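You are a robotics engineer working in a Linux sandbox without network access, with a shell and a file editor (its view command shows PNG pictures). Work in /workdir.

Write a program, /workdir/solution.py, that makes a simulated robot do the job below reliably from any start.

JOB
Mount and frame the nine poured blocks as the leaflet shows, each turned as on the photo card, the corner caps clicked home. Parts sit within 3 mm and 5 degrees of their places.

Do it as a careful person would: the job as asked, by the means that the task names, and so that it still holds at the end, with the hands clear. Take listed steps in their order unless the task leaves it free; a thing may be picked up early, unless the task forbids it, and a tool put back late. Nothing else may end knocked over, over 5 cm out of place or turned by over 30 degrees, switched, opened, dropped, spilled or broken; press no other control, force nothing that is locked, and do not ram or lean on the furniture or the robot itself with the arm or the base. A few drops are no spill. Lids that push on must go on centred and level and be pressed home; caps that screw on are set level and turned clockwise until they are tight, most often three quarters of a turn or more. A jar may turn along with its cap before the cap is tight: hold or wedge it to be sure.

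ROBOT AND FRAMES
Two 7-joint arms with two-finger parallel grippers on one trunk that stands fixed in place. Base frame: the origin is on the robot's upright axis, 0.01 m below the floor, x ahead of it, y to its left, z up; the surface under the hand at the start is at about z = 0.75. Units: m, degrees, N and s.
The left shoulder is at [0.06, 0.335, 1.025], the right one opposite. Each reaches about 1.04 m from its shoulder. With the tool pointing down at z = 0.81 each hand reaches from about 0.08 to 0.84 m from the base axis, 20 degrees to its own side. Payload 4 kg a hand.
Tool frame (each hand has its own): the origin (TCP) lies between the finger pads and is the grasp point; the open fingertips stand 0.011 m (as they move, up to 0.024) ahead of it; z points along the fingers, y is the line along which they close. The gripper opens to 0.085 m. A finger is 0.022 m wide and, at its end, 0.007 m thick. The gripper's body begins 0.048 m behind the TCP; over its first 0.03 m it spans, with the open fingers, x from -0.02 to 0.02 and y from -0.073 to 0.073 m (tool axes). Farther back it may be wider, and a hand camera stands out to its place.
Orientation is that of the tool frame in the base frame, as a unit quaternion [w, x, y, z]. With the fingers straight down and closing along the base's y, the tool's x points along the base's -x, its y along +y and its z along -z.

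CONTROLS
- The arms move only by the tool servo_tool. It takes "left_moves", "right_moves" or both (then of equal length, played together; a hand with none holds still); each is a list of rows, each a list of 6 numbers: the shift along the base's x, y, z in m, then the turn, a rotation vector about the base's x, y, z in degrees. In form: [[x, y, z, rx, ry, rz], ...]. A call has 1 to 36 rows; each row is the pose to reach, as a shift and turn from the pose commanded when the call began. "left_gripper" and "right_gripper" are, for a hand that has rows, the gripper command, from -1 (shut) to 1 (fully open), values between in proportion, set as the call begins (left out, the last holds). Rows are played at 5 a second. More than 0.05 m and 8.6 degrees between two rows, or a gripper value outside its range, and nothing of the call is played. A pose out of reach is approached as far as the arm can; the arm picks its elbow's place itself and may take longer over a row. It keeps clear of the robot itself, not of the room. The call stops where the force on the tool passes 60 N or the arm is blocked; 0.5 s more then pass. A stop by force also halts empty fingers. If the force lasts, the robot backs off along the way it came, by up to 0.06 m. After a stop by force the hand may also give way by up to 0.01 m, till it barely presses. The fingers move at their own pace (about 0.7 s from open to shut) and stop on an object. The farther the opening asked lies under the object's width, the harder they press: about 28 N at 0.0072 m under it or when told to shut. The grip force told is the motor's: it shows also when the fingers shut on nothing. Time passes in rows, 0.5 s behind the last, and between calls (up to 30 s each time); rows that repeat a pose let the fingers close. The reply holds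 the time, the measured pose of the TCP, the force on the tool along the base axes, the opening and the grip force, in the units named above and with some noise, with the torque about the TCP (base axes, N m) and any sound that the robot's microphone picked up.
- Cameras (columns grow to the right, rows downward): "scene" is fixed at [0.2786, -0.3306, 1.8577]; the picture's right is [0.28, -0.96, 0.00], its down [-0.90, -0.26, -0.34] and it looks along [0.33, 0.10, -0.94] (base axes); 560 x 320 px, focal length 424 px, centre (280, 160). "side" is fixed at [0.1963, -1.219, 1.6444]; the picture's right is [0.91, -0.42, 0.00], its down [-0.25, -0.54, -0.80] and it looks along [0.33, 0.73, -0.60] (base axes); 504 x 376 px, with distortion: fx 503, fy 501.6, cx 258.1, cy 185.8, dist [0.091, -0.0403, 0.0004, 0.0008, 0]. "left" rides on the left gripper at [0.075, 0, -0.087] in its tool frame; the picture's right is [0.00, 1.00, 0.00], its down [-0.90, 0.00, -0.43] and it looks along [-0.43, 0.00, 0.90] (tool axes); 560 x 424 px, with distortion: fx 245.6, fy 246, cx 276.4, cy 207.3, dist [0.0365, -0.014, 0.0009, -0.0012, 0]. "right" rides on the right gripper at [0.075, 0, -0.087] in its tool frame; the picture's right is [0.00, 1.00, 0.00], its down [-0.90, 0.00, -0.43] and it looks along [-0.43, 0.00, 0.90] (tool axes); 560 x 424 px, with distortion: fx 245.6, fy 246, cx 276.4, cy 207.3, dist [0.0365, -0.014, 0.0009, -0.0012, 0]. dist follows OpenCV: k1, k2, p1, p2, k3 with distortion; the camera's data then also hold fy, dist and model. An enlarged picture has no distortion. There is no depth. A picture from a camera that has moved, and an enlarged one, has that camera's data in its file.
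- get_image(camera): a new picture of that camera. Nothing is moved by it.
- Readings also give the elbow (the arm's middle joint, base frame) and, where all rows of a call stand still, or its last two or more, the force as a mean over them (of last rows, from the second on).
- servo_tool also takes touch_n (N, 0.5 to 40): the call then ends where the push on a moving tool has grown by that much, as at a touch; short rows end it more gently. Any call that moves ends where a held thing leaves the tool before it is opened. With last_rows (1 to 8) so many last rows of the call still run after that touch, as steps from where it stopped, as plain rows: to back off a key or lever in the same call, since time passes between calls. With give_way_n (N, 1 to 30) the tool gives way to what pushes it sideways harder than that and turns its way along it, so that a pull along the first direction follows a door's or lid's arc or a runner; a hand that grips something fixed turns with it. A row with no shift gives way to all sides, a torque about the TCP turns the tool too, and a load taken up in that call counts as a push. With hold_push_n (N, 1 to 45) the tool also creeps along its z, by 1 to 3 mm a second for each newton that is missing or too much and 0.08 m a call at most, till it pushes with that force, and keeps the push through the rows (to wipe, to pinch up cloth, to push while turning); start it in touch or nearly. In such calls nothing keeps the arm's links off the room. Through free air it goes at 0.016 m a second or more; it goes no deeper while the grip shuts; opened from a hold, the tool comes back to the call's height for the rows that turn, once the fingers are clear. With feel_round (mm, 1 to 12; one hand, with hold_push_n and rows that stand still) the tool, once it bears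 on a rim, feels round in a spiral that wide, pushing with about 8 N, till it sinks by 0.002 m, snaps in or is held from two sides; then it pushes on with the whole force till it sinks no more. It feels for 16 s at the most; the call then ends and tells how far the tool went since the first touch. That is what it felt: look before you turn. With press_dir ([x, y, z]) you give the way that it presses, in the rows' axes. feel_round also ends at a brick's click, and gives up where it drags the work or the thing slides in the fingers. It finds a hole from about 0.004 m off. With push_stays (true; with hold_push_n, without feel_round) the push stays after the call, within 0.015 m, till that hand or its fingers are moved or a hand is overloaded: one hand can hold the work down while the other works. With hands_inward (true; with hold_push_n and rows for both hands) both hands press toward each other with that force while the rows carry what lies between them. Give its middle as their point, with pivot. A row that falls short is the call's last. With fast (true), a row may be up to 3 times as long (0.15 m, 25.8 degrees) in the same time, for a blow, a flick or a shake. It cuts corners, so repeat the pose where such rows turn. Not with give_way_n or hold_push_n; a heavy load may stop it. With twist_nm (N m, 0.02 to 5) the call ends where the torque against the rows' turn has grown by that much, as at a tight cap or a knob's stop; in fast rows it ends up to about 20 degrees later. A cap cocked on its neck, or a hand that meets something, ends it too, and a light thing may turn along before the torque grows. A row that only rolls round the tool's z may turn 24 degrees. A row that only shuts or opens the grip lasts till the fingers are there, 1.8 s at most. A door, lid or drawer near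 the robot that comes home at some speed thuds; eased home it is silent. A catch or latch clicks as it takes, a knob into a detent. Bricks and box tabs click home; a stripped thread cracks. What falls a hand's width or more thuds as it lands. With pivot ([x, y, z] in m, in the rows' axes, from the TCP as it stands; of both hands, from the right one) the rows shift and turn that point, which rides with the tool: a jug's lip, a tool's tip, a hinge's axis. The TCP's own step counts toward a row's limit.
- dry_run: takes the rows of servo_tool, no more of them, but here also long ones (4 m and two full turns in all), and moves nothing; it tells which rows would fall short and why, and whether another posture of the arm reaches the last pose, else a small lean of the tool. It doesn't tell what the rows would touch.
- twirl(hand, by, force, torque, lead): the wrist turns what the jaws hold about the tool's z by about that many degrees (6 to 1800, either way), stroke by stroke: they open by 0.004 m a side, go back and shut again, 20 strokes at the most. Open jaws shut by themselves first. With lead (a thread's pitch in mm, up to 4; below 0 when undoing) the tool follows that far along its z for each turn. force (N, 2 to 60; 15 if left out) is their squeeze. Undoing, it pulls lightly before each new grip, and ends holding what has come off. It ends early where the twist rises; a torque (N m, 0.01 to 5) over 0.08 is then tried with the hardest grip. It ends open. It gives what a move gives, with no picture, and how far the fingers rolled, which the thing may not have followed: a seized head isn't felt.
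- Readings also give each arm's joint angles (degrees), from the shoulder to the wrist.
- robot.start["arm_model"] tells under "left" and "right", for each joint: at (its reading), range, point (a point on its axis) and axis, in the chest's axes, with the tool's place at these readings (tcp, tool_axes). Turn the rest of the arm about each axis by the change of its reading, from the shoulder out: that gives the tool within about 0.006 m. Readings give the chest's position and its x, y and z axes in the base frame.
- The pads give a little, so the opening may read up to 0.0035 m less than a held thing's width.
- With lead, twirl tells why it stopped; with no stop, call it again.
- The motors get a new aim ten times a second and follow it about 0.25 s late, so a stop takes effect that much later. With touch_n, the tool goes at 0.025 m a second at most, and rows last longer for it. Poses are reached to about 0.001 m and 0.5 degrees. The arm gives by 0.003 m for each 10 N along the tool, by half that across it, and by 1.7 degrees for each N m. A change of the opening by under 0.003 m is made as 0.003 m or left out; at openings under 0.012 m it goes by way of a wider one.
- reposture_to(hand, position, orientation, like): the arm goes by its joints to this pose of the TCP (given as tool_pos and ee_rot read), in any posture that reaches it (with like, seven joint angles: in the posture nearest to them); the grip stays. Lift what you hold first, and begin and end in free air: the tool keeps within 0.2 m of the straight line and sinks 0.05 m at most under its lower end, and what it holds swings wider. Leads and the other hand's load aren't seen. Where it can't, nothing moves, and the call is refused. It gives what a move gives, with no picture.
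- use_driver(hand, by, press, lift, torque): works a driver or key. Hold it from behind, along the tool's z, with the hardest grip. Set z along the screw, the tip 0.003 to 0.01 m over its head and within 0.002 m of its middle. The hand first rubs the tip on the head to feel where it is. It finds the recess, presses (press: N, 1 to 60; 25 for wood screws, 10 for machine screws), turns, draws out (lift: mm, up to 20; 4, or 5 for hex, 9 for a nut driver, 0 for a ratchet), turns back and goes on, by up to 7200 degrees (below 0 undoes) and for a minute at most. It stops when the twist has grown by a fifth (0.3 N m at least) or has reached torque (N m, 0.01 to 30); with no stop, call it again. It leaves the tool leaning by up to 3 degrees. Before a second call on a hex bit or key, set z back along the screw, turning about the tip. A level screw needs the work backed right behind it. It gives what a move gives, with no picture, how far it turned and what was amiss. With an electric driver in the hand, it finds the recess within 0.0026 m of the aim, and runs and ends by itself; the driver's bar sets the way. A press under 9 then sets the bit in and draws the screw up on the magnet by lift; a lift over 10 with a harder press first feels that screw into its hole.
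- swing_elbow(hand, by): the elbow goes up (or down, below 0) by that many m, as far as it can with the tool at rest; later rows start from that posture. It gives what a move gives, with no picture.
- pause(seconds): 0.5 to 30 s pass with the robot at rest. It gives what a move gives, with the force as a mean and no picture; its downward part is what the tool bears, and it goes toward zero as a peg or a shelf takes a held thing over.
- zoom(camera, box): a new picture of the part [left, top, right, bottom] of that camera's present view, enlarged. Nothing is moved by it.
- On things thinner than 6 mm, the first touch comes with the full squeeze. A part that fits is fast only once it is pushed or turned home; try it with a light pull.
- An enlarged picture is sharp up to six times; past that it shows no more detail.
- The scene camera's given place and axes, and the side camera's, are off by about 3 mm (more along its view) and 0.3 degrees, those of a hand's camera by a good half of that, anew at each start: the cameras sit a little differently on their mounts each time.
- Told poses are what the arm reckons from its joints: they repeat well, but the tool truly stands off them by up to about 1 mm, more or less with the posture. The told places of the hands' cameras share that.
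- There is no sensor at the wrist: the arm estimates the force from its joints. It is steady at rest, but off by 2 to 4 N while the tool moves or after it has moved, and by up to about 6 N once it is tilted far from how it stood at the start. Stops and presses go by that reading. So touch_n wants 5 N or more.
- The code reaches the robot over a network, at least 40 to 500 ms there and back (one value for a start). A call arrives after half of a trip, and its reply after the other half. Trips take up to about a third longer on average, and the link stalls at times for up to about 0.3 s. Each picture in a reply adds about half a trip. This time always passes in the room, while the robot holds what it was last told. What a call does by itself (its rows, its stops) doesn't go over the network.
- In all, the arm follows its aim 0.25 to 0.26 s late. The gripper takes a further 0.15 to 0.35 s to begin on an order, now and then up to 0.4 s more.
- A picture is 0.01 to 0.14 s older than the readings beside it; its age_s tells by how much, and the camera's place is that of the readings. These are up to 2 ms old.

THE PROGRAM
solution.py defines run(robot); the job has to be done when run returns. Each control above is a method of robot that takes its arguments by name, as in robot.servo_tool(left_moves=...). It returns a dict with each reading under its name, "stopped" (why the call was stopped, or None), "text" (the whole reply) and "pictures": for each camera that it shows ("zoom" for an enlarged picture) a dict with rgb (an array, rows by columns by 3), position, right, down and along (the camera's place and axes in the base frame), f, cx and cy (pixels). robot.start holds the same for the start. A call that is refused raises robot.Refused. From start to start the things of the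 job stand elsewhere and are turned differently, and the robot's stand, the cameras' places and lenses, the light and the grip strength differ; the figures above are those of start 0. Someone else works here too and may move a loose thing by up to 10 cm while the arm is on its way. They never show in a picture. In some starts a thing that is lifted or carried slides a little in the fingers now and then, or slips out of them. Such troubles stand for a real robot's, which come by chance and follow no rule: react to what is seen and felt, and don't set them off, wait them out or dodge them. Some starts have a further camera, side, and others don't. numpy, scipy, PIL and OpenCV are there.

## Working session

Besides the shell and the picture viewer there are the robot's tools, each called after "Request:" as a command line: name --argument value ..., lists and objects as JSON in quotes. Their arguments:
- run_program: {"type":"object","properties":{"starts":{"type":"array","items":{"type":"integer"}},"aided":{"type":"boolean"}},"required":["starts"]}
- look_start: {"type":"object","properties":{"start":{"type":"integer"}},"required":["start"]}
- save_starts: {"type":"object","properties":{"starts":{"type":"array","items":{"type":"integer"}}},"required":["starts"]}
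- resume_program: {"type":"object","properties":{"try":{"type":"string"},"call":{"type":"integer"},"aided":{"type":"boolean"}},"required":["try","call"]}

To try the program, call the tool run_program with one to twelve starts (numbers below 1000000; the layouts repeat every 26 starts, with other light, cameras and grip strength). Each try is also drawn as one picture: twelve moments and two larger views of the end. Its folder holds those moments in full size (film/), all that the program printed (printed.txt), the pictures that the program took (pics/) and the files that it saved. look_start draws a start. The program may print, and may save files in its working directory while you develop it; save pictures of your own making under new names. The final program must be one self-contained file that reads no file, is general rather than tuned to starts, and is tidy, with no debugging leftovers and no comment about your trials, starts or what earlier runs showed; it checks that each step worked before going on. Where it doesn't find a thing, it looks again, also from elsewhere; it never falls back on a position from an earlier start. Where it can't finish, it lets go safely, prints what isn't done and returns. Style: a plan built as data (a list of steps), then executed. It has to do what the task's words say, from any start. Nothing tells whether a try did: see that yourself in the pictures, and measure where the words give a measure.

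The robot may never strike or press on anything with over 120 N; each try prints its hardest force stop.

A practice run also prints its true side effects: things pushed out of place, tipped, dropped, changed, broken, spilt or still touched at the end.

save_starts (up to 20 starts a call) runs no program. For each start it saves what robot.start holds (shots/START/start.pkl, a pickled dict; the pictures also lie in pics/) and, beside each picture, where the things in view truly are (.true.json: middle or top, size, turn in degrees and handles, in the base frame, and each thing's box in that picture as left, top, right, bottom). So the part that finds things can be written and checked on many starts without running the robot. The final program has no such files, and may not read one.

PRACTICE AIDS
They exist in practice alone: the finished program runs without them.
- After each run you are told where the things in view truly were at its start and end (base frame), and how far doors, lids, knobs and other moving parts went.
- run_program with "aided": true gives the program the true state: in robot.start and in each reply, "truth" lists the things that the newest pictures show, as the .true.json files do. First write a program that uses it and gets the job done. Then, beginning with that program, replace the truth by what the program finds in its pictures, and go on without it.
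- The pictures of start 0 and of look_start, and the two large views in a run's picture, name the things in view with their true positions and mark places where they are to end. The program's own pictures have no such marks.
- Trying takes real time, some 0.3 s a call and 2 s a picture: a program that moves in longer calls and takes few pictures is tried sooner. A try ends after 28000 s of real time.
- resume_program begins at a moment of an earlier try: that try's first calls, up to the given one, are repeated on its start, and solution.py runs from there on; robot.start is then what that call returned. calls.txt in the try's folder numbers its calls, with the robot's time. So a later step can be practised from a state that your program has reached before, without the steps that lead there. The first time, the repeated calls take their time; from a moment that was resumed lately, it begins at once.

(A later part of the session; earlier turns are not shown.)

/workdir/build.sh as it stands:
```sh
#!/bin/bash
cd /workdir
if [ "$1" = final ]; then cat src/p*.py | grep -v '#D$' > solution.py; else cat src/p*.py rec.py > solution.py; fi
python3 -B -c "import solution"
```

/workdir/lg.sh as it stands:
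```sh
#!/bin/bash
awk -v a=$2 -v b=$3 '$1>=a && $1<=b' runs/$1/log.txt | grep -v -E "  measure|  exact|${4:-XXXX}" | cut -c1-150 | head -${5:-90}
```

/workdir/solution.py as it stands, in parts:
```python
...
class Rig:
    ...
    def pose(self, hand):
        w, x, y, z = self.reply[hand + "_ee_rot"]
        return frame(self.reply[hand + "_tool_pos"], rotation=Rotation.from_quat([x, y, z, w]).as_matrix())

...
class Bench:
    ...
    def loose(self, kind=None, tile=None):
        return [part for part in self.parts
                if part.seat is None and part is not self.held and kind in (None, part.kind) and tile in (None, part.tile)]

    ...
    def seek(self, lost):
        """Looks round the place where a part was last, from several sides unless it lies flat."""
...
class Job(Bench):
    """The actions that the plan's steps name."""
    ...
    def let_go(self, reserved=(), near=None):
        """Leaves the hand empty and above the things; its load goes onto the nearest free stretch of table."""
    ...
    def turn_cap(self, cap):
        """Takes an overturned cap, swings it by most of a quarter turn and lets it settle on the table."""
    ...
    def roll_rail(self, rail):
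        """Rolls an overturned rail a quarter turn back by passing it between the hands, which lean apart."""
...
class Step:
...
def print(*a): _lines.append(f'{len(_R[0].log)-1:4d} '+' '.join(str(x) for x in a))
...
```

```bash
cd /workdir && cat > inject2.py <<'E'

_mp=make_plan
def make_plan():
    p=[s for s in _mp() if s.kind!='block']
    return p[:6]+[Step('upset','upset',tries=1)]+p[6:]
def _upset(self,step):
    rng=np.random.default_rng(int(self.rig.robot.start['left_tool_pos'][0]*1e4))
    self.confirm=lambda p:None
    for kind in ('long rail','short rail'):
        rail=min(self.loose(kind),key=lambda p:p.pose[0,3]); rail.turned=2
        for k in range(1+(kind=='long rail')^int(rng.integers(2))*3):
            try: self.roll_rail(rail)
            except Trouble as e: print('UPSET: ',e); self.let_go()
        rail.quality=0; rail.turned=0; self.seek(rail)
    for cap in sorted(self.loose('cap'),key=lambda p:p.pose[0,3])[:2]:
        cap.turned=2
        try: self.turn_cap(cap)
        except Trouble as e: print('UPSET: ',e); self.let_go()
        self.seek(cap)
    del self.confirm
    print('UPSET: ',[(p.kind,p.turned) for p in self.loose() if p.kind!='block'])
Job.upset=_upset
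E
./build.sh; cat inject2.py >> solution.py
```

```text
(no output)
```

Request:
run_program --starts '[0,14]' --aided true

```text
start 0: the program ran to its end; ended at 1362 s after 537 calls; force stops 0; side effects: none; picture: runs/021_start0/film.png
truly, at the start (base frame, m): backing board middle [0.519, -0.177, 0.768], turned 86.0 degrees; purple poured block middle [0.61, -0.53, 0.759], turned -1.0 degrees; pink poured block middle [0.773, -0.561, 0.759], turned 131.0 degrees; red poured block middle [0.476, -0.534, 0.759], turned 49.0 degrees; blue poured block middle [0.795, -0.428, 0.759], turned -161.0 degrees; white poured block middle [0.692, -0.442, 0.759], turned 78.0 degrees; orange poured block middle [0.737, -0.143, 0.759], turned -115.0 degrees; teal poured block middle [0.567, -0.446, 0.759], turned -105.0 degrees; green poured block middle [0.783, -0.241, 0.759], turned 161.0 degrees; yellow poured block middle [0.434, -0.349, 0.759], turned -166.0 degrees; long frame rail middle [0.64, 0.013, 0.757], turned 176.0 degrees; short frame rail middle [0.673, 0.052, 0.757], turned -1.0 degrees; long frame rail middle [0.698, 0.101, 0.757], turned -8.0 degrees; short frame rail middle [0.801, 0.169, 0.757], turned 3.0 degrees; corner cap middle [0.568, 0.303, 0.756], turned 42.0 degrees; corner cap middle [0.767, 0.293, 0.756], turned 167.0 degrees
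truly, at the end (base frame, m): backing board middle [0.519, -0.177, 0.768], turned 86.0 degrees; purple poured block middle [0.61, -0.53, 0.759], turned -1.0 degrees; pink poured block middle [0.773, -0.561, 0.759], turned 131.0 degrees; red poured block middle [0.476, -0.534, 0.759], turned 49.0 degrees; blue poured block middle [0.795, -0.428, 0.759], turned -161.0 degrees; white poured block middle [0.692, -0.442, 0.759], turned 78.0 degrees; orange poured block middle [0.737, -0.143, 0.759], turned -115.0 degrees; teal poured block middle [0.567, -0.446, 0.759], turned -105.0 degrees; green poured block middle [0.783, -0.241, 0.759], turned 161.0 degrees; yellow poured block middle [0.434, -0.349, 0.759], turned -166.0 degrees; long frame rail middle [0.524, -0.286, 0.772], turned -3.0 degrees; short frame rail middle [0.412, -0.171, 0.772], turned 86.0 degrees; long frame rail middle [0.538, -0.07, 0.772], turned -4.0 degrees; short frame rail middle [0.649, -0.185, 0.772], turned -94.0 degrees; corner cap middle [0.642, -0.293, 0.785], turned -76.0 degrees; corner cap middle [0.655, -0.078, 0.785], turned 131.0 degrees
 175 UPSET:  [('cap', 0), ('cap', 0), ('cap', 0), ('cap', 0), ('short rail', 0), ('long rail', 0), ('long rail', 1), ('short rail', 2)]
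 389 top right cap: it lies another way round
 408 top right cap: it lies another way round
 453 bottom left cap: it lies another way round
 537 The picture is mounted and framed.

start 14: the program ran to its end; ended at 1314 s after 521 calls; force stops 0; side effects: none; picture: runs/021_start14/film.png
truly, at the start (base frame, m): backing board middle [0.595, -0.03, 0.767], turned -89.0 degrees; purple poured block middle [0.583, -0.478, 0.758], turned 13.0 degrees; pink poured block middle [0.392, -0.251, 0.758], turned -25.0 degrees; red poured block middle [0.591, -0.273, 0.758], turned 21.0 degrees; blue poured block middle [0.801, -0.369, 0.758], turned -180.0 degrees; white poured block middle [0.695, -0.325, 0.758], turned 25.0 degrees; orange poured block middle [0.563, -0.381, 0.758], turned 160.0 degrees; teal poured block middle [0.72, -0.498, 0.758], turned 62.0 degrees; green poured block middle [0.766, -0.238, 0.758], turned -134.0 degrees; yellow poured block middle [0.502, -0.244, 0.758], turned -131.0 degrees; long frame rail middle [0.677, 0.13, 0.756], turned 5.0 degrees; short frame rail middle [0.508, 0.422, 0.756], turned 2.0 degrees; long frame rail middle [0.595, 0.207, 0.756], turned -11.0 degrees; short frame rail middle [0.586, 0.297, 0.756], turned 178.0 degrees; corner cap middle [0.65, 0.353, 0.755], turned -109.0 degrees; corner cap middle [0.459, 0.354, 0.755], turned 24.0 degrees
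truly, at the end (base frame, m): backing board middle [0.595, -0.029, 0.767], turned -89.0 degrees; purple poured block middle [0.583, -0.478, 0.758], turned 13.0 degrees; pink poured block middle [0.392, -0.251, 0.758], turned -25.0 degrees; red poured block middle [0.591, -0.273, 0.758], turned 21.0 degrees; blue poured block middle [0.801, -0.369, 0.758], turned -180.0 degrees; white poured block middle [0.695, -0.325, 0.758], turned 25.0 degrees; orange poured block middle [0.563, -0.381, 0.758], turned 160.0 degrees; teal poured block middle [0.72, -0.498, 0.758], turned 62.0 degrees; green poured block middle [0.766, -0.238, 0.758], turned -134.0 degrees; yellow poured block middle [0.502, -0.244, 0.758], turned -131.0 degrees; long frame rail middle [0.583, 0.079, 0.771], turned 1.0 degrees; short frame rail middle [0.702, -0.028, 0.771], turned 91.0 degrees; long frame rail middle [0.585, -0.138, 0.771], turned -179.0 degrees; short frame rail middle [0.465, -0.031, 0.771], turned 91.0 degrees; corner cap middle [0.703, -0.136, 0.784], turned -163.0 degrees; corner cap middle [0.467, -0.139, 0.784], turned 9.0 degrees
 175 UPSET:  [('cap', 0), ('cap', 0), ('long rail', 2), ('short rail', 0), ('long rail', 0), ('cap', 0), ('short rail', 1), ('cap', 0)]
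 384 top right cap: it lies another way round
 407 top right cap: it slipped out of the fingers
 474 bottom right cap: it lies another way round
 521 The picture is mounted and framed.
```

```bash
cd /workdir && grep -h '!!' runs/021_start*/log.txt | cut -c1-170 | head -30; ./lg.sh 021_start14 175 375 'align|held|board|grip' 70
```

```text
 386    !! {'heard': 'snap'}
 449    !! {'heard': 'snap'}
 500    !! {'heard': 'snap'}
 535    !! {'heard': 'snap'}
 381    !! {'heard': 'snap'}
 406    !! {'stopped': 'stopped in row 35 (left hand): the held thing left the tool; the commanded pose is now the measured one'}
 442    !! {'heard': 'snap'}
 471    !! {'heard': 'snap'}
 519    !! {'heard': 'snap'}
 175 UPSET:  [('cap', 0), ('cap', 0), ('long rail', 2), ('short rail', 0), ('long rail', 0), ('cap', 0), ('short rail', 1), ('cap', 0)]
 175 left rail 555.1
 175    roll left 410 [ 0.68       -0.06        0.80843663] 4 4
 178    confirm 2 0.9 137 [ 0.4  1.1  0.4 -0.1  0.6 -0.5]
 198    roll left 426 [ 0.68       -0.06        0.80843663] 4 4
 202    confirm 1 0.82 99 [-0.4  0.6  0.   0.2 -0.5 -0.7]
 222   route 0.1 left [ 0.704  0.131  0.774  4.793 -0.058  0.   ] 0.034 seat
 226    confirm 0 0.78 107 [ 0.9  1.8  0.2 -0.5  0.7  0.9]
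 243    down 0.0 -0.6 [-1.4 -1.9  1.3]
 247    sits 0.83 109 [  0.2   1.3  -1.9  46.8 -22.9  -4.7]
 247 right rail 722.0
 247   route 0.3 right [ 0.543  0.186  0.776 29.955 10.     0.   ] 0.034 seat
 253    confirm 0 0.9 88 [ 1.1 -0.5 -0.2  0.3 -3.  -2.7]
 272    down 0.0 -0.8 [-1.   0.   0.3]
 276    sits 0.87 89 [  0.3   0.3  -3.   31.1 -32.1  -2.1]
 276 top rail 778.2
 276    roll right 440 [0.65       0.12       0.80843663] 18 18
 279    confirm 1 0.81 102 [ 0.3  0.3 -0.1 -1.4 -1.7 -1.8]
 299   route 0.7 right [ 0.585  0.15   0.777  0.117 10.     0.   ] 0.034 seat
 303    confirm 0 0.99 108 [-0.3  1.   0.3 -0.  -0.  -1.8]
 321    down 0.0 0.2 [-1.9  1.1  0.3]
 326    sits 0.94 84 [-0.3  0.3  0.1  0.2 -0.  -0.9]
 326 bottom rail 885.1
 326   route 0.1 left [ 0.604  0.296  0.776 -2.057  0.002  0.013] 0.034 seat
 330    confirm 0 0.99 149 [ 0.1  0.1  0.6  0.1 -0.4  0.7]
 348    down 0.0 0.4 [-0.3 -0.9  3.8]
 353    sits 0.84 101 [-0.1 -0.1  0.1 -0.3  1.7  1.4]
 353 top left cap 930.5
 353   route 1.9 left [  0.828   0.248   0.777 -64.274  24.995   0.   ] 0.032 seat
 355       hole 0.351 0.433
 355    confirm 0 0.86 48 [ 0.3 -0.3  0.1  0.  -0.  -0.2]
 367    down 0.0 2.2 [-0.6 -1.7  3.4]
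 375    cap top 1.4 [-15.   5.   0.]
```

View /workdir/runs/021_start14/film.png

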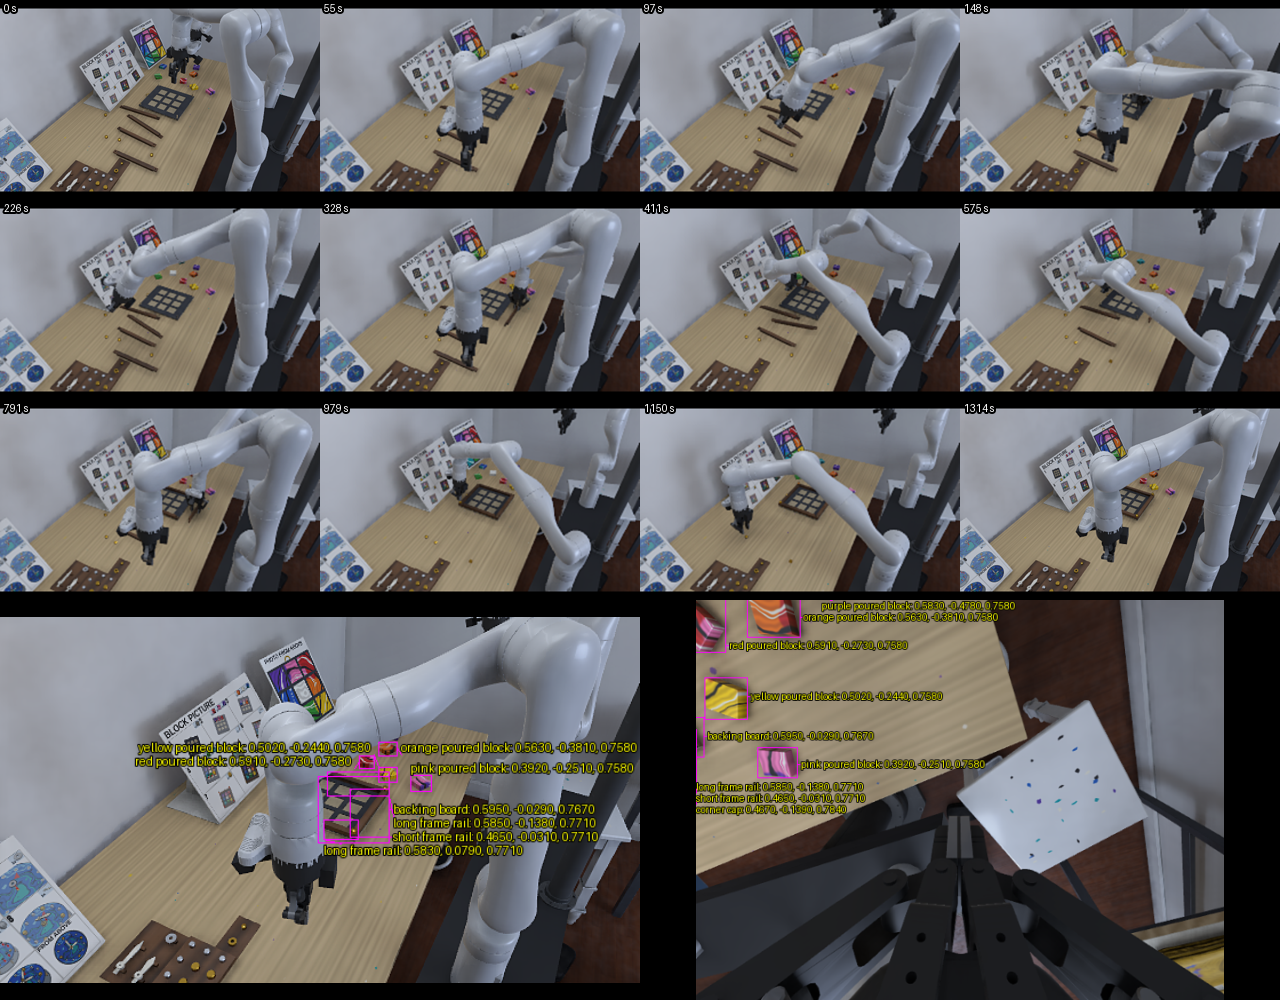

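```bash
cd /workdir && for f in runs/017_*/log.txt runs/021_*/log.txt; do awk '/ rail [0-9]/{k=$2" rail"} / block [0-9]/{k=""} /measure/{m=$0;mi=$1} /sits/{ if(k!="") print k, (mi==$1? substr(m,20,100):""), "|", $3,$4}' $f; done | head -50
```

```text
left rail [(0.77, 85, [-0.1, -0.0, -0.1, 0.4, -4.2, -2.8]), (0.85, 97, [-0.2, -0.5, -0.1, -43.5, -12.3, -1.5]) | 0.85 97
right rail [(0.71, 62, [-0.1, -0.4, 0.1, 0.3, -1.9, -1.1]), (0.93, 79, [0.1, 0.1, -3.7, 26.6, -33.6, -3.1])] | 0.93 79
top rail [(0.84, 64, [0.4, -0.5, 0.0, 0.0, -0.6, 0.9]), (0.84, 64, [0.2, -0.6, -0.1, -8.1, -3.9, 0.8])] | 0.84 64
bottom rail [(0.84, 62, [0.0, -0.0, -0.1, 0.0, -1.5, -3.1]), (0.87, 65, [0.1, -0.2, -0.8, -15.2, -7.4, -2.8])] | 0.84 62
left rail [(0.69, 92, [-0.2, -0.0, -0.0, -1.0, -2.5, 0.5]), (0.82, 117, [-0.1, 0.5, -1.9, 42.4, -26.3, -1.5])] | 0.82 117
right rail [(0.74, 64, [-0.4, 0.2, 0.1, 0.2, 2.0, -4.6]), (0.92, 81, [-0.4, 0.7, -3.6, 18.7, 37.6, -2.1])] | 0.92 81
top rail [(0.88, 70, [-0.0, 0.1, 0.1, -0.0, -0.2, -2.9]), (0.89, 71, [-0.2, -0.0, 0.4, -7.2, -1.2, -2.8])] | 0.88 70
bottom rail [(0.67, 86, [0.3, -0.5, 0.4, 0.2, 2.6, 7.1]), (0.82, 97, [1.0, 0.6, -0.1, 83.9, 60.8, 0.7])] | 0.82 97
left rail [(0.8, 86, [0.2, -0.2, -0.2, -0.7, -1.8, -1.7]), (0.87, 87, [0.2, 0.5, -0.9, 62.6, -9.3, -3.7])] | 0.8 86
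right rail [(0.85, 76, [0.4, 0.7, -0.2, -0.5, -1.8, 0.8]), (0.92, 80, [1.0, 0.6, -1.7, -13.0, -2.5, 1.6])] | 0.85 76
top rail [(0.82, 99, [-0.3, -0.5, -0.1, -0.2, 1.2, 1.8]), (0.8, 106, [-1.0, -0.5, 2.7, -9.3, -27.9, 3.6])] | 0.82 99
left rail [(0.7, 94, [0.2, 0.1, 0.0, -0.4, -1.4, 0.1]), (0.79, 100, [0.3, 0.8, -2.2, 49.6, -22.2, -2.4])] | 0.79 100
right rail [(0.88, 80, [0.6, 0.1, -0.0, 0.2, -3.8, 2.8]), (0.88, 80, [0.3, 0.1, -0.9, 2.5, -18.7, 2.8])] | 0.88 80
top rail  | 0.94 79
bottom rail [(0.84, 97, [0.0, 0.3, -0.2, -0.2, 0.6, 3.5]), (0.86, 99, [0.3, 0.2, -0.9, -3.7, 8.5, 3.2])] | 0.84 97
left rail [(0.83, 76, [0.2, 0.2, -0.5, -0.2, -0.1, -1.8]), (0.8, 73, [0.9, 0.3, -2.4, -2.3, 3.1, -1.4])] | 0.83 76
right rail [(0.87, 83, [0.3, 0.2, -0.2, 0.0, -3.0, -3.0]), (0.89, 87, [0.2, 0.3, -2.4, 5.2, -28.2, -3.7])] | 0.87 83
top rail  | 0.96 78
bottom rail [(0.78, 94, [0.3, 0.1, 0.2, -0.1, 2.5, 2.0]), (0.82, 97, [0.4, -0.0, -0.4, -10.1, 9.0, 1.6])] | 0.78 94
left rail [(0.77, 88, [0.4, 0.3, -0.8, -0.1, 2.3, -2.9]), (0.85, 100, [0.7, 0.6, -2.3, 33.2, 10.0, -4.1])] | 0.85 100
right rail [(0.79, 73, [0.6, -0.4, -0.1, -0.3, -2.4, -0.8]), (0.86, 82, [0.5, -0.2, -3.1, 2.2, -37.0, -2.3])] | 0.79 73
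top rail [(0.86, 109, [-0.0, -0.7, 0.2, -0.1, 0.7, 1.2]), (0.9, 124, [0.2, -0.9, 0.7, -13.2, -2.5, 1.4])] | 0.86 109
bottom rail [(0.83, 106, [0.3, 0.1, -0.6, -0.2, -0.3, 2.3]), (0.84, 105, [0.3, 0.1, -1.6, -3.6, 9.5, 1.9])] | 0.83 106
left rail [(0.71, 101, [0.4, 0.3, 0.4, 0.7, 1.5, 2.0]), (0.77, 109, [0.3, 0.5, 0.8, 20.5, -2.3, 1.7])] | 0.71 101
right rail [(0.81, 92, [0.5, -0.2, -0.5, 1.1, 1.5, 1.1]), (0.82, 96, [1.0, -0.1, -2.1, 21.0, 8.4, 0.7])] | 0.81 92
top rail [(0.85, 102, [0.1, 0.2, 0.2, 0.1, -0.1, -0.4]), (0.86, 103, [0.2, 0.3, 0.8, 6.5, 6.6, -0.1])] | 0.85 102
bottom rail  | 0.91 67
left rail [(0.74, 101, [0.1, 0.7, 0.2, -0.7, -1.1, -2.4]), (0.83, 109, [0.2, 1.3, -1.9, 46.8, -22.9, -4.7])] | 0.83 109
right rail [(0.69, 70, [0.2, -0.1, 0.1, 0.3, -2.6, -0.3]), (0.87, 89, [0.3, 0.3, -3.0, 31.1, -32.1, -2.1])] | 0.87 89
top rail  | 0.94 84
bottom rail [(0.84, 101, [-0.1, -0.1, 0.1, -0.3, 1.7, 1.4]), (0.88, 104, [0.1, -0.2, -0.9, -4.9, 13.0, 0.9])] | 0.84 101
```

```bash
cd /workdir && ./build.sh; ls runs/021_start14 | head -20; cat tr.py | head -30; df -h . | tail -1; du -sh runs
```

```text
calls.txt
film
film.png
log.txt
pics
printed.txt
rec.pkl
solution.py
import json,glob,numpy as np
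def truth(s):
    T={}
    for f in glob.glob(f'shots/{s}/pics/*.true.json'):
        for t in json.load(open(f))['things']:
            T[(t['name'],tuple(t.get('centre',t.get('top'))))]=t
    return list(T.values())
if __name__=='__main__':
    import pickle
    keys=set()
    for s in range(26):
        T=truth(s)
        st=pickle.load(open(f'shots/{s}/start.pkl','rb'))
        for t in T: keys|=set(t.keys())|{t['name']}
        f=lambda n:' '.join(f"({t['centre'][0]:.2f},{t['centre'][1]:.2f},{t['yaw']:.0f})" for t in T if n in t['name'])
        b=[t for t in T if 'board' in t['name']][0]
        print(s,'z',b['foot_top_z'][0],'B',f('board'),'L',f('long'),'S',f('short'),'C',' '.join(f"({t['centre'][0]:.2f},{t['centre'][1]:.2f})" for t in T if 'cap' in t['name']), {t['tilt'] for t in T}, 'f',st['pictures']['left']['f'],st['pictures']['left']['rgb'].shape)
    print(keys)
    P=np.array([t['centre'] for s in range(26) for t in truth(s) if 'block' in t['name']]); print(P.min(0),P.max(0))
    print({(t['name'][-5:],tuple(t['size'])) for s in range(26) for t in truth(s)})
/dev/vda        252G  4.1G   78G   5% /
1.6G	runs
```

Request:
run_program --starts '[105,107,110,112,116,120]' --aided true

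```text
start 105: the program ran to its end; ended at 1041 s after 485 calls; force stops 0; side effects: none; picture: runs/022_start105/film.png
truly, at the start (base frame, m): backing board middle [0.55, -0.131, 0.757], turned -93.0 degrees; purple poured block middle [0.555, -0.443, 0.748], turned -97.0 degrees; pink poured block middle [0.626, -0.511, 0.748], turned -177.0 degrees; red poured block middle [0.489, -0.318, 0.748], turned 74.0 degrees; blue poured block middle [0.645, -0.398, 0.748], turned -171.0 degrees; white poured block middle [0.354, -0.447, 0.748], turned 173.0 degrees; orange poured block middle [0.591, -0.317, 0.748], turned -118.0 degrees; teal poured block middle [0.607, -0.584, 0.748], turned -75.0 degrees; green poured block middle [0.733, -0.321, 0.748], turned 159.0 degrees; yellow poured block middle [0.497, -0.549, 0.748], turned -146.0 degrees; long frame rail middle [0.53, 0.049, 0.746], turned -170.0 degrees; short frame rail middle [0.547, 0.139, 0.746], turned -173.0 degrees; long frame rail middle [0.484, 0.32, 0.746], turned 168.0 degrees; short frame rail middle [0.615, 0.212, 0.746], turned -11.0 degrees; corner cap middle [0.305, 0.077, 0.745], turned -98.0 degrees; corner cap middle [0.756, 0.059, 0.745], turned -101.0 degrees
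truly, at the end (base frame, m): backing board middle [0.55, -0.131, 0.757], turned -93.0 degrees; purple poured block middle [0.604, -0.072, 0.759], turned -93.0 degrees; pink poured block middle [0.601, -0.134, 0.759], turned -93.0 degrees; red poured block middle [0.598, -0.196, 0.759], turned -93.0 degrees; blue poured block middle [0.542, -0.07, 0.759], turned -93.0 degrees; white poured block middle [0.539, -0.13, 0.759], turned -93.0 degrees; orange poured block middle [0.535, -0.193, 0.759], turned -93.0 degrees; teal poured block middle [0.48, -0.066, 0.759], turned -93.0 degrees; green poured block middle [0.477, -0.127, 0.759], turned -93.0 degrees; yellow poured block middle [0.474, -0.19, 0.759], turned -93.0 degrees; long frame rail middle [0.543, -0.023, 0.761], turned 177.0 degrees; short frame rail middle [0.657, -0.137, 0.761], turned -93.0 degrees; long frame rail middle [0.533, -0.239, 0.761], turned -3.0 degrees; short frame rail middle [0.42, -0.125, 0.761], turned -93.0 degrees; corner cap middle [0.651, -0.244, 0.774], turned -148.0 degrees; corner cap middle [0.662, -0.029, 0.774], turned -113.0 degrees
 485 The picture is mounted and framed.

start 107: the program ran to its end; ended at 1392 s after 663 calls; force stops 0; side effects: none; picture: runs/022_start107/film.png
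truly, at the start (base frame, m): backing board middle [0.632, -0.131, 0.753], turned -92.0 degrees; purple poured block middle [0.672, -0.43, 0.744], turned 111.0 degrees; pink poured block middle [0.639, -0.564, 0.744], turned -82.0 degrees; red poured block middle [0.381, -0.247, 0.744], turned -57.0 degrees; blue poured block middle [0.716, -0.521, 0.744], turned 8.0 degrees; white poured block middle [0.555, -0.542, 0.744], turned -4.0 degrees; orange poured block middle [0.616, -0.325, 0.744], turned -170.0 degrees; teal poured block middle [0.485, -0.491, 0.744], turned -61.0 degrees; green poured block middle [0.695, -0.338, 0.744], turned 21.0 degrees; yellow poured block middle [0.49, -0.368, 0.744], turned -75.0 degrees; long frame rail middle [0.669, 0.035, 0.742], turned -12.0 degrees; short frame rail middle [0.532, 0.297, 0.742], turned 11.0 degrees; long frame rail middle [0.688, 0.116, 0.742], turned 180.0 degrees; short frame rail middle [0.609, 0.204, 0.742], turned -6.0 degrees; corner cap middle [0.407, 0.048, 0.741], turned -99.0 degrees; corner cap middle [0.401, -0.089, 0.741], turned 126.0 degrees
truly, at the end (base frame, m): backing board middle [0.632, -0.132, 0.753], turned -92.0 degrees; purple poured block middle [0.685, -0.071, 0.755], turned -92.0 degrees; pink poured block middle [0.682, -0.134, 0.755], turned -92.0 degrees; red poured block middle [0.681, -0.196, 0.755], turned -92.0 degrees; blue poured block middle [0.623, -0.07, 0.755], turned -92.0 degrees; white poured block middle [0.621, -0.13, 0.755], turned -92.0 degrees; orange poured block middle [0.618, -0.193, 0.755], turned -92.0 degrees; teal poured block middle [0.561, -0.067, 0.755], turned -92.0 degrees; green poured block middle [0.559, -0.129, 0.755], turned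 -92.0 degrees; yellow poured block middle [0.557, -0.191, 0.755], turned -92.0 degrees; long frame rail middle [0.625, -0.023, 0.757], turned -2.0 degrees; short frame rail middle [0.502, -0.126, 0.757], turned -92.0 degrees; long frame rail middle [0.617, -0.239, 0.757], turned -2.0 degrees; short frame rail middle [0.739, -0.135, 0.757], turned 88.0 degrees; corner cap middle [0.742, -0.028, 0.77], turned -161.0 degrees; corner cap middle [0.401, -0.089, 0.741], turned 126.0 degrees
 437 bottom right cap: it isn't where it was
 450 bottom right cap: the fingers didn't close on it
 465 bottom right cap: the fingers didn't close on it
 480 bottom right cap: the fingers didn't close on it
 495 bottom right cap: the fingers didn't close on it
 510 bottom right cap: the fingers didn't close on it
 525 bottom right cap: the fingers didn't close on it
 540 bottom right cap: the fingers didn't close on it
 555 bottom right cap: the fingers didn't close on it
 570 bottom right cap: the fingers didn't close on it
 585 bottom right cap: the fingers didn't close on it
 600 bottom right cap: the fingers didn't close on it
 615 bottom right cap: the fingers didn't close on it
 630 bottom right cap: the fingers didn't close on it
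 645 bottom right cap: the fingers didn't close on it
 660 bottom right cap: the fingers didn't close on it
 663 Not done: bottom right cap

start 110: the program ran to its end; ended at 1043 s after 519 calls; force stops 0; side effects: none; picture: runs/022_start110/film.png
truly, at the start (base frame, m): backing board middle [0.603, 0.035, 0.763], turned -86.0 degrees; purple poured block middle [0.55, -0.386, 0.754], turned 18.0 degrees; pink poured block middle [0.656, -0.29, 0.754], turned -37.0 degrees; red poured block middle [0.485, -0.172, 0.754], turned -31.0 degrees; blue poured block middle [0.748, -0.334, 0.754], turned -156.0 degrees; white poured block middle [0.432, -0.274, 0.754], turned -134.0 degrees; orange poured block middle [0.697, -0.17, 0.754], turned -86.0 degrees; teal poured block middle [0.781, -0.217, 0.754], turned -32.0 degrees; green poured block middle [0.643, -0.435, 0.754], turned 15.0 degrees; yellow poured block middle [0.623, -0.192, 0.754], turned -26.0 degrees; long frame rail middle [0.634, 0.201, 0.752], turned 3.0 degrees; short frame rail middle [0.675, 0.247, 0.752], turned 3.0 degrees; long frame rail middle [0.644, 0.311, 0.752], turned 5.0 degrees; short frame rail middle [0.775, 0.395, 0.752], turned 0.0 degrees; corner cap middle [0.629, 0.482, 0.751], turned 88.0 degrees; corner cap middle [0.835, 0.328, 0.751], turned -161.0 degrees
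truly, at the end (base frame, m): backing board middle [0.603, 0.035, 0.763], turned -86.0 degrees; purple poured block middle [0.65, 0.101, 0.765], turned -86.0 degrees; pink poured block middle [0.654, 0.039, 0.765], turned -86.0 degrees; red poured block middle [0.659, -0.023, 0.765], turned -86.0 degrees; blue poured block middle [0.587, 0.095, 0.765], turned -86.0 degrees; white poured block middle [0.592, 0.035, 0.765], turned -86.0 degrees; orange poured block middle [0.596, -0.027, 0.765], turned -86.0 degrees; teal poured block middle [0.526, 0.092, 0.765], turned -86.0 degrees; green poured block middle [0.531, 0.03, 0.765], turned -86.0 degrees; yellow poured block middle [0.535, -0.032, 0.765], turned -86.0 degrees; long frame rail middle [0.585, 0.142, 0.767], turned 4.0 degrees; short frame rail middle [0.71, 0.042, 0.767], turned -86.0 degrees; long frame rail middle [0.6, -0.074, 0.767], turned 4.0 degrees; short frame rail middle [0.474, 0.026, 0.767], turned -86.0 degrees; corner cap middle [0.718, -0.065, 0.781], turned 80.0 degrees; corner cap middle [0.632, 0.528, 0.751], turned 34.0 degrees
ngers
 233 bottom right block: it isn't where it was
 413 top right cap: the board isn't where it was
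 420 top right cap: the board isn't where it was
 427 top right cap: the board isn't where it was
 434 top right cap: the board isn't where it was
 441 top right cap: the board isn't where it was
 448 top right cap: the board isn't where it was
 455 top right cap: the board isn't where it was
 462 top right cap: the board isn't where it was
 469 top right cap: the board isn't where it was
 476 top right cap: the board isn't where it was
 483 top right cap: the board isn't where it was
 490 top right cap: the board isn't where it was
 497 top right cap: the board isn't where it was
 504 top right cap: the board isn't where it was
 511 top right cap: the board isn't where it was
 518 top right cap: the board isn't where it was
 519 Not done: top right cap; bottom left cap; bottom right cap

start 112: the program ran to its end; ended at 1281 s after 569 calls; force stops 0; side effects: none; picture: runs/022_start112/film.png
truly, at the start (base frame, m): backing board middle [0.663, -0.098, 0.766], turned -91.0 degrees; purple poured block middle [0.575, -0.383, 0.757], turned 1.0 degrees; pink poured block middle [0.537, -0.307, 0.757], turned -3.0 degrees; red poured block middle [0.372, -0.308, 0.757], turned -15.0 degrees; blue poured block middle [0.732, -0.323, 0.757], turned -39.0 degrees; white poured block middle [0.616, -0.303, 0.757], turned -138.0 degrees; orange poured block middle [0.469, -0.344, 0.757], turned 167.0 degrees; teal poured block middle [0.715, -0.475, 0.757], turned -121.0 degrees; green poured block middle [0.432, -0.472, 0.757], turned 61.0 degrees; yellow poured block middle [0.402, -0.088, 0.757], turned -178.0 degrees; long frame rail middle [0.592, 0.089, 0.755], turned -7.0 degrees; short frame rail middle [0.659, 0.125, 0.755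], turned -4.0 degrees; long frame rail middle [0.786, 0.373, 0.755], turned 43.0 degrees; short frame rail middle [0.782, 0.212, 0.755], turned -167.0 degrees; corner cap middle [0.597, 0.179, 0.754], turned -160.0 degrees; corner cap middle [0.454, 0.254, 0.754], turned -99.0 degrees
truly, at the end (base frame, m): backing board middle [0.664, -0.098, 0.766], turned -90.0 degrees; purple poured block middle [0.715, -0.035, 0.768], turned -90.0 degrees; pink poured block middle [0.714, -0.098, 0.768], turned -91.0 degrees; red poured block middle [0.714, -0.16, 0.768], turned -91.0 degrees; blue poured block middle [0.653, -0.036, 0.768], turned -90.0 degrees; white poured block middle [0.653, -0.097, 0.768], turned -90.0 degrees; orange poured block middle [0.652, -0.159, 0.768], turned -90.0 degrees; teal poured block middle [0.591, -0.035, 0.768], turned -90.0 degrees; green poured block middle [0.591, -0.097, 0.768], turned -90.0 degrees; yellow poured block middle [0.589, -0.158, 0.768], turned -90.0 degrees; long frame rail middle [0.654, 0.011, 0.77], turned 0.0 degrees; short frame rail middle [0.771, -0.099, 0.77], turned 90.0 degrees; long frame rail middle [0.651, -0.206, 0.77], turned 0.0 degrees; short frame rail middle [0.535, -0.097, 0.77], turned 90.0 degrees; corner cap middle [0.771, 0.01, 0.784], turned -177.0 degrees; corner cap middle [0.533, -0.205, 0.784], turned 33.0 degrees
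 175 middle right block: it slipped out of the fingers
 230 bottom middle block: it slipped out of the fingers
 243 bottom middle block: it slipped out of the fingers
 434 top right cap: it slipped out of the fingers
 506 bottom right cap: it slipped out of the fingers
 511 bottom right cap: it lies another way round
 526 bottom right cap: it lies another way round
 569 The picture is mounted and framed.

start 116: the program ran to its end; ended at 942 s after 464 calls; force stops 0; side effects: none; picture: runs/022_start116/film.png
truly, at the start (base frame, m): backing board middle [0.652, 0.009, 0.764], turned -96.0 degrees; purple poured block middle [0.715, -0.34, 0.755], turned -64.0 degrees; pink poured block middle [0.642, -0.404, 0.755], turned 91.0 degrees; red poured block middle [0.776, -0.176, 0.755], turned 21.0 degrees; blue poured block middle [0.686, -0.238, 0.755], turned -175.0 degrees; white poured block middle [0.568, -0.314, 0.755], turned -70.0 degrees; orange poured block middle [0.666, -0.174, 0.755], turned 178.0 degrees; teal poured block middle [0.59, -0.209, 0.755], turned -110.0 degrees; green poured block middle [0.376, -0.05, 0.755], turned 148.0 degrees; yellow poured block middle [0.453, -0.361, 0.755], turned -32.0 degrees; long frame rail middle [0.638, 0.171, 0.753], turned 3.0 degrees; short frame rail middle [0.739, 0.369, 0.753], turned 3.0 degrees; long frame rail middle [0.656, 0.283, 0.753], turned 1.0 degrees; short frame rail middle [0.459, 0.411, 0.753], turned 84.0 degrees; corner cap middle [0.687, 0.469, 0.752], turned 22.0 degrees; corner cap middle [0.556, 0.405, 0.752], turned -86.0 degrees
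truly, at the end (base frame, m): backing board middle [0.652, 0.009, 0.764], turned -96.0 degrees; purple poured block middle [0.709, 0.066, 0.766], turned -96.0 degrees; pink poured block middle [0.703, 0.004, 0.766], turned -96.0 degrees; red poured block middle [0.696, -0.058, 0.766], turned -96.0 degrees; blue poured block middle [0.647, 0.072, 0.766], turned -96.0 degrees; white poured block middle [0.641, 0.011, 0.766], turned -96.0 degrees; orange poured block middle [0.634, -0.05, 0.766], turned -96.0 degrees; teal poured block middle [0.586, 0.079, 0.766], turned -96.0 degrees; green poured block middle [0.58, 0.018, 0.766], turned -96.0 degrees; yellow poured block middle [0.573, -0.044, 0.766], turned -96.0 degrees; long frame rail middle [0.652, 0.118, 0.768], turned -6.0 degrees; short frame rail middle [0.523, 0.023, 0.768], turned -96.0 degrees; long frame rail middle [0.63, -0.097, 0.768], turned -6.0 degrees; short frame rail middle [0.758, -0.002, 0.768], turned 84.0 degrees; corner cap middle [0.512, -0.084, 0.781], turned -33.0 degrees; corner cap middle [0.535, 0.13, 0.781], turned -111.0 degrees
 464 The picture is mounted and framed.

start 120: the program ran to its end; ended at 596 s after 184 calls; force stops 0; side effects: none; picture: runs/022_start120/film.png
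truly, at the start (base frame, m): backing board middle [0.7, 0.116, 0.752], turned -80.0 degrees; purple poured block middle [0.756, -0.337, 0.743], turned -103.0 degrees; pink poured block middle [0.756, -0.251, 0.743], turned 85.0 degrees; red poured block middle [0.548, -0.062, 0.743], turned 106.0 degrees; blue poured block middle [0.682, -0.081, 0.743], turned 106.0 degrees; white poured block middle [0.592, -0.129, 0.743], turned -159.0 degrees; orange poured block middle [0.649, -0.264, 0.743], turned -166.0 degrees; teal poured block middle [0.844, -0.02, 0.743], turned -76.0 degrees; green poured block middle [0.913, -0.147, 0.743], turned -143.0 degrees; yellow poured block middle [0.759, -0.073, 0.743], turned 134.0 degrees; long frame rail middle [0.626, 0.258, 0.741], turned 10.0 degrees; short frame rail middle [0.687, 0.319, 0.741], turned 12.0 degrees; long frame rail middle [0.713, 0.388, 0.741], turned 10.0 degrees; short frame rail middle [0.728, 0.46, 0.741], turned 6.0 degrees; corner cap middle [0.457, 0.319, 0.74], turned 89.0 degrees; corner cap middle [0.733, 0.52, 0.74], turned 156.0 degrees
truly, at the end (base frame, m): backing board middle [0.7, 0.116, 0.752], turned -80.0 degrees; purple poured block middle [0.756, -0.337, 0.743], turned -103.0 degrees; pink poured block middle [0.756, -0.251, 0.743], turned 85.0 degrees; red poured block middle [0.548, -0.062, 0.743], turned 106.0 degrees; blue poured block middle [0.682, -0.081, 0.743], turned 106.0 degrees; white poured block middle [0.592, -0.129, 0.743], turned -159.0 degrees; orange poured block middle [0.649, -0.264, 0.743], turned -166.0 degrees; teal poured block middle [0.844, -0.02, 0.743], turned -76.0 degrees; green poured block middle [0.913, -0.147, 0.743], turned -143.0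 degrees; yellow poured block middle [0.759, -0.073, 0.743], turned 134.0 degrees; long frame rail middle [0.626, 0.258, 0.741], turned 10.0 degrees; short frame rail middle [0.687, 0.319, 0.741], turned 12.0 degrees; long frame rail middle [0.713, 0.388, 0.741], turned 10.0 degrees; short frame rail middle [0.728, 0.46, 0.741], turned 6.0 degrees; corner cap middle [0.457, 0.319, 0.74], turned 89.0 degrees; corner cap middle [0.733, 0.52, 0.74], turned 156.0 degrees
  25 find the board, the card and the parts: the photo card isn't to be seen
 116 top left block: it isn't where it was
 126 top left block: it isn't where it was
 184 GAVE UP: here
```

```bash
cd /workdir && ./lg.sh 022_start107 430 470 XX 40; echo; ./lg.sh 022_start110 385 422 'align' 40; echo; ./lg.sh 022_start120 0 190 XX 40; cat show.py
```

```text
 430       press [ 0.1 -0.1  1.6] [0.2 0.  5.7]
 431       press [ 0.1 -0.1  1.5] [-1.2  1.2 10.5]
 432       press [ 0.1 -0.1  1.4] [-1.4  1.6 15. ]
 433       press [-0.  -0.   1.3] [-1.6  1.8 19.1]
 434    !! {'heard': 'snap'}
 434       press [-0.   0.5  0.5] [-3.   2.9 23.4]
 435 bottom right cap 907.3
 435   route 0.2 left [ 0.598  0.511  0.763 24.141  9.998 -0.003] 0.032 seat
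 437       hole 0.041 0.161
 437    confirm 0 0.32 18 [-7.1 -5.1  0.   0.  -0.  -0.3]
 437 bottom right cap: it isn't where it was
 437 bottom right cap 913.2
 445    askew [(0.79, 0, [0.596, 0.509, 0.014], 2), (0.78, 0, [0.596, 0.509, 0.014], 2), (0.78, 0, [0.597, 0.509, 0.014], 2)]
 445   route 0.2 left [  0.594   0.509   0.776 -10.869  10.498   1.444] 0.032 seat
 447       hole 0.106 0.212
 447    confirm 0 0.98 55 [  6.1   0.1  17.2 -24.1  65.9  -1.9]
 450 bottom right cap: the fingers didn't close on it
 452 bottom right cap 943.9
 460    askew [(0.76, 0, [0.637, 0.507, 0.014], 5), (0.76, 0, [0.597, 0.509, 0.014], 1), (0.76, 0, [0.597, 0.509, 0.014], 3)]
 460   route 0.1 left [ 0.635  0.507  0.777 54.375  6.209 -3.038] 0.032 seat
 462       hole 0.092 0.249
 462    confirm 0 1.0 56 [  2.5   4.7  17.1 -72.5  78.4  -7.5]
 465 bottom right cap: the fingers didn't close on it
 467 bottom right cap 975.4

 385    !! {'heard': 'snap'}
 385       press [-0.6  0.6  0.2] [-4.8  1.4 27.8]
 386 top right cap 776.7
 386   route 0.6 left [  0.627   0.482   0.773 -17.807  15.     -0.   ] 0.032 seat
 388       hole 0.755 0.518
 388    confirm 0 0.93 52 [-0.3  0.5  0.  -0.1 -0.4  0.8]
 391    grip 0.016 21.9 [ 0.2  0.1 -0.1 -0.3 -1.7 -2.1]
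 396    board 0.67 115 [-1.  -0.2  0.2 -0.   0.   2.6]
 397    held 1.0 31 [ 0.1 -0.4  0.   0.4 -0.6  0.1]
 400    held 1.0 30 [-0.3 -0.1  0.2 -0.2 -1.5 -0.3]
 401    down 0.0 1.6 [-0.3 -2.   0.7]
 409    board 0.39 32 [ 2.7  0.3  0.1  0.   0.  -6.2]
 413 top right cap: the board isn't where it was
 413 top right cap 839.2
 416    board 0.36 43 [  1.7   3.1   0.2   0.    0.  -21.5]
 420 top right cap: the board isn't where it was
 420 top right cap 852.4

   0 unfold the arms 0.0
   3 find the board, the card and the parts 19.5
  25 find the board, the card and the parts: the photo card isn't to be seen
  25 find the board, the card and the parts 62.8
  61 calibrate the left camera 168.5
  76 calibrate the right camera 205.7
  92 measure where the parts lie 249.2
 109 bring the board within reach 313.0
 109 top left block 313.0
 109   route 4.7 right [  0.746  -0.336   0.762 -13.093   5.033   0.024] 0.061 stop
 116    confirm 0 0.59 84 [ 4.2  1.6 -0.3  0.   0.  -9.3]
 116 top left block: it isn't where it was
 116 top left block 339.9
 124    askew [(0.42, 0, [0.752, -0.331, 0.003], 41)]
 124   route 5.6 right [  0.744  -0.345   0.762  79.928  19.445 -11.206] 0.061 stop
 126    confirm 0 0.46 65 [  6.2  -5.9  -5.5 -56.7  40.5 -18.8]
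 126 top left block: it isn't where it was
 126 top left block 377.0
 134    askew []
 159    askew []
 184    askew []
 184 GAVE UP: here
from dev import *
import sys
run=sys.argv[1]; calls=[int(c) for c in sys.argv[2:]]
log=load(run); ims=[];lab=[]
for c in calls:
    for k,p in log[c][2]['pictures'].items(): ims.append(cv2.resize(fill(p)['rgb'],(560,424),interpolation=cv2.INTER_AREA)); lab.append(str(c))
save(ims,min(3,len(ims)),1 if len(ims)<5 else 0.8,lab)
```

```bash
cd /workdir && python3 show.py runs/022_start107 437 439 441 447 && cp /tmp/m.png /tmp/m1.png; python3 show.py runs/022_start110 408 409 415 416 && cp /tmp/m.png /tmp/m2.png; python3 show.py runs/022_start120 $(seq 8 40) && cp /tmp/m.png /tmp/m3.png
```

```text
(no output)
```

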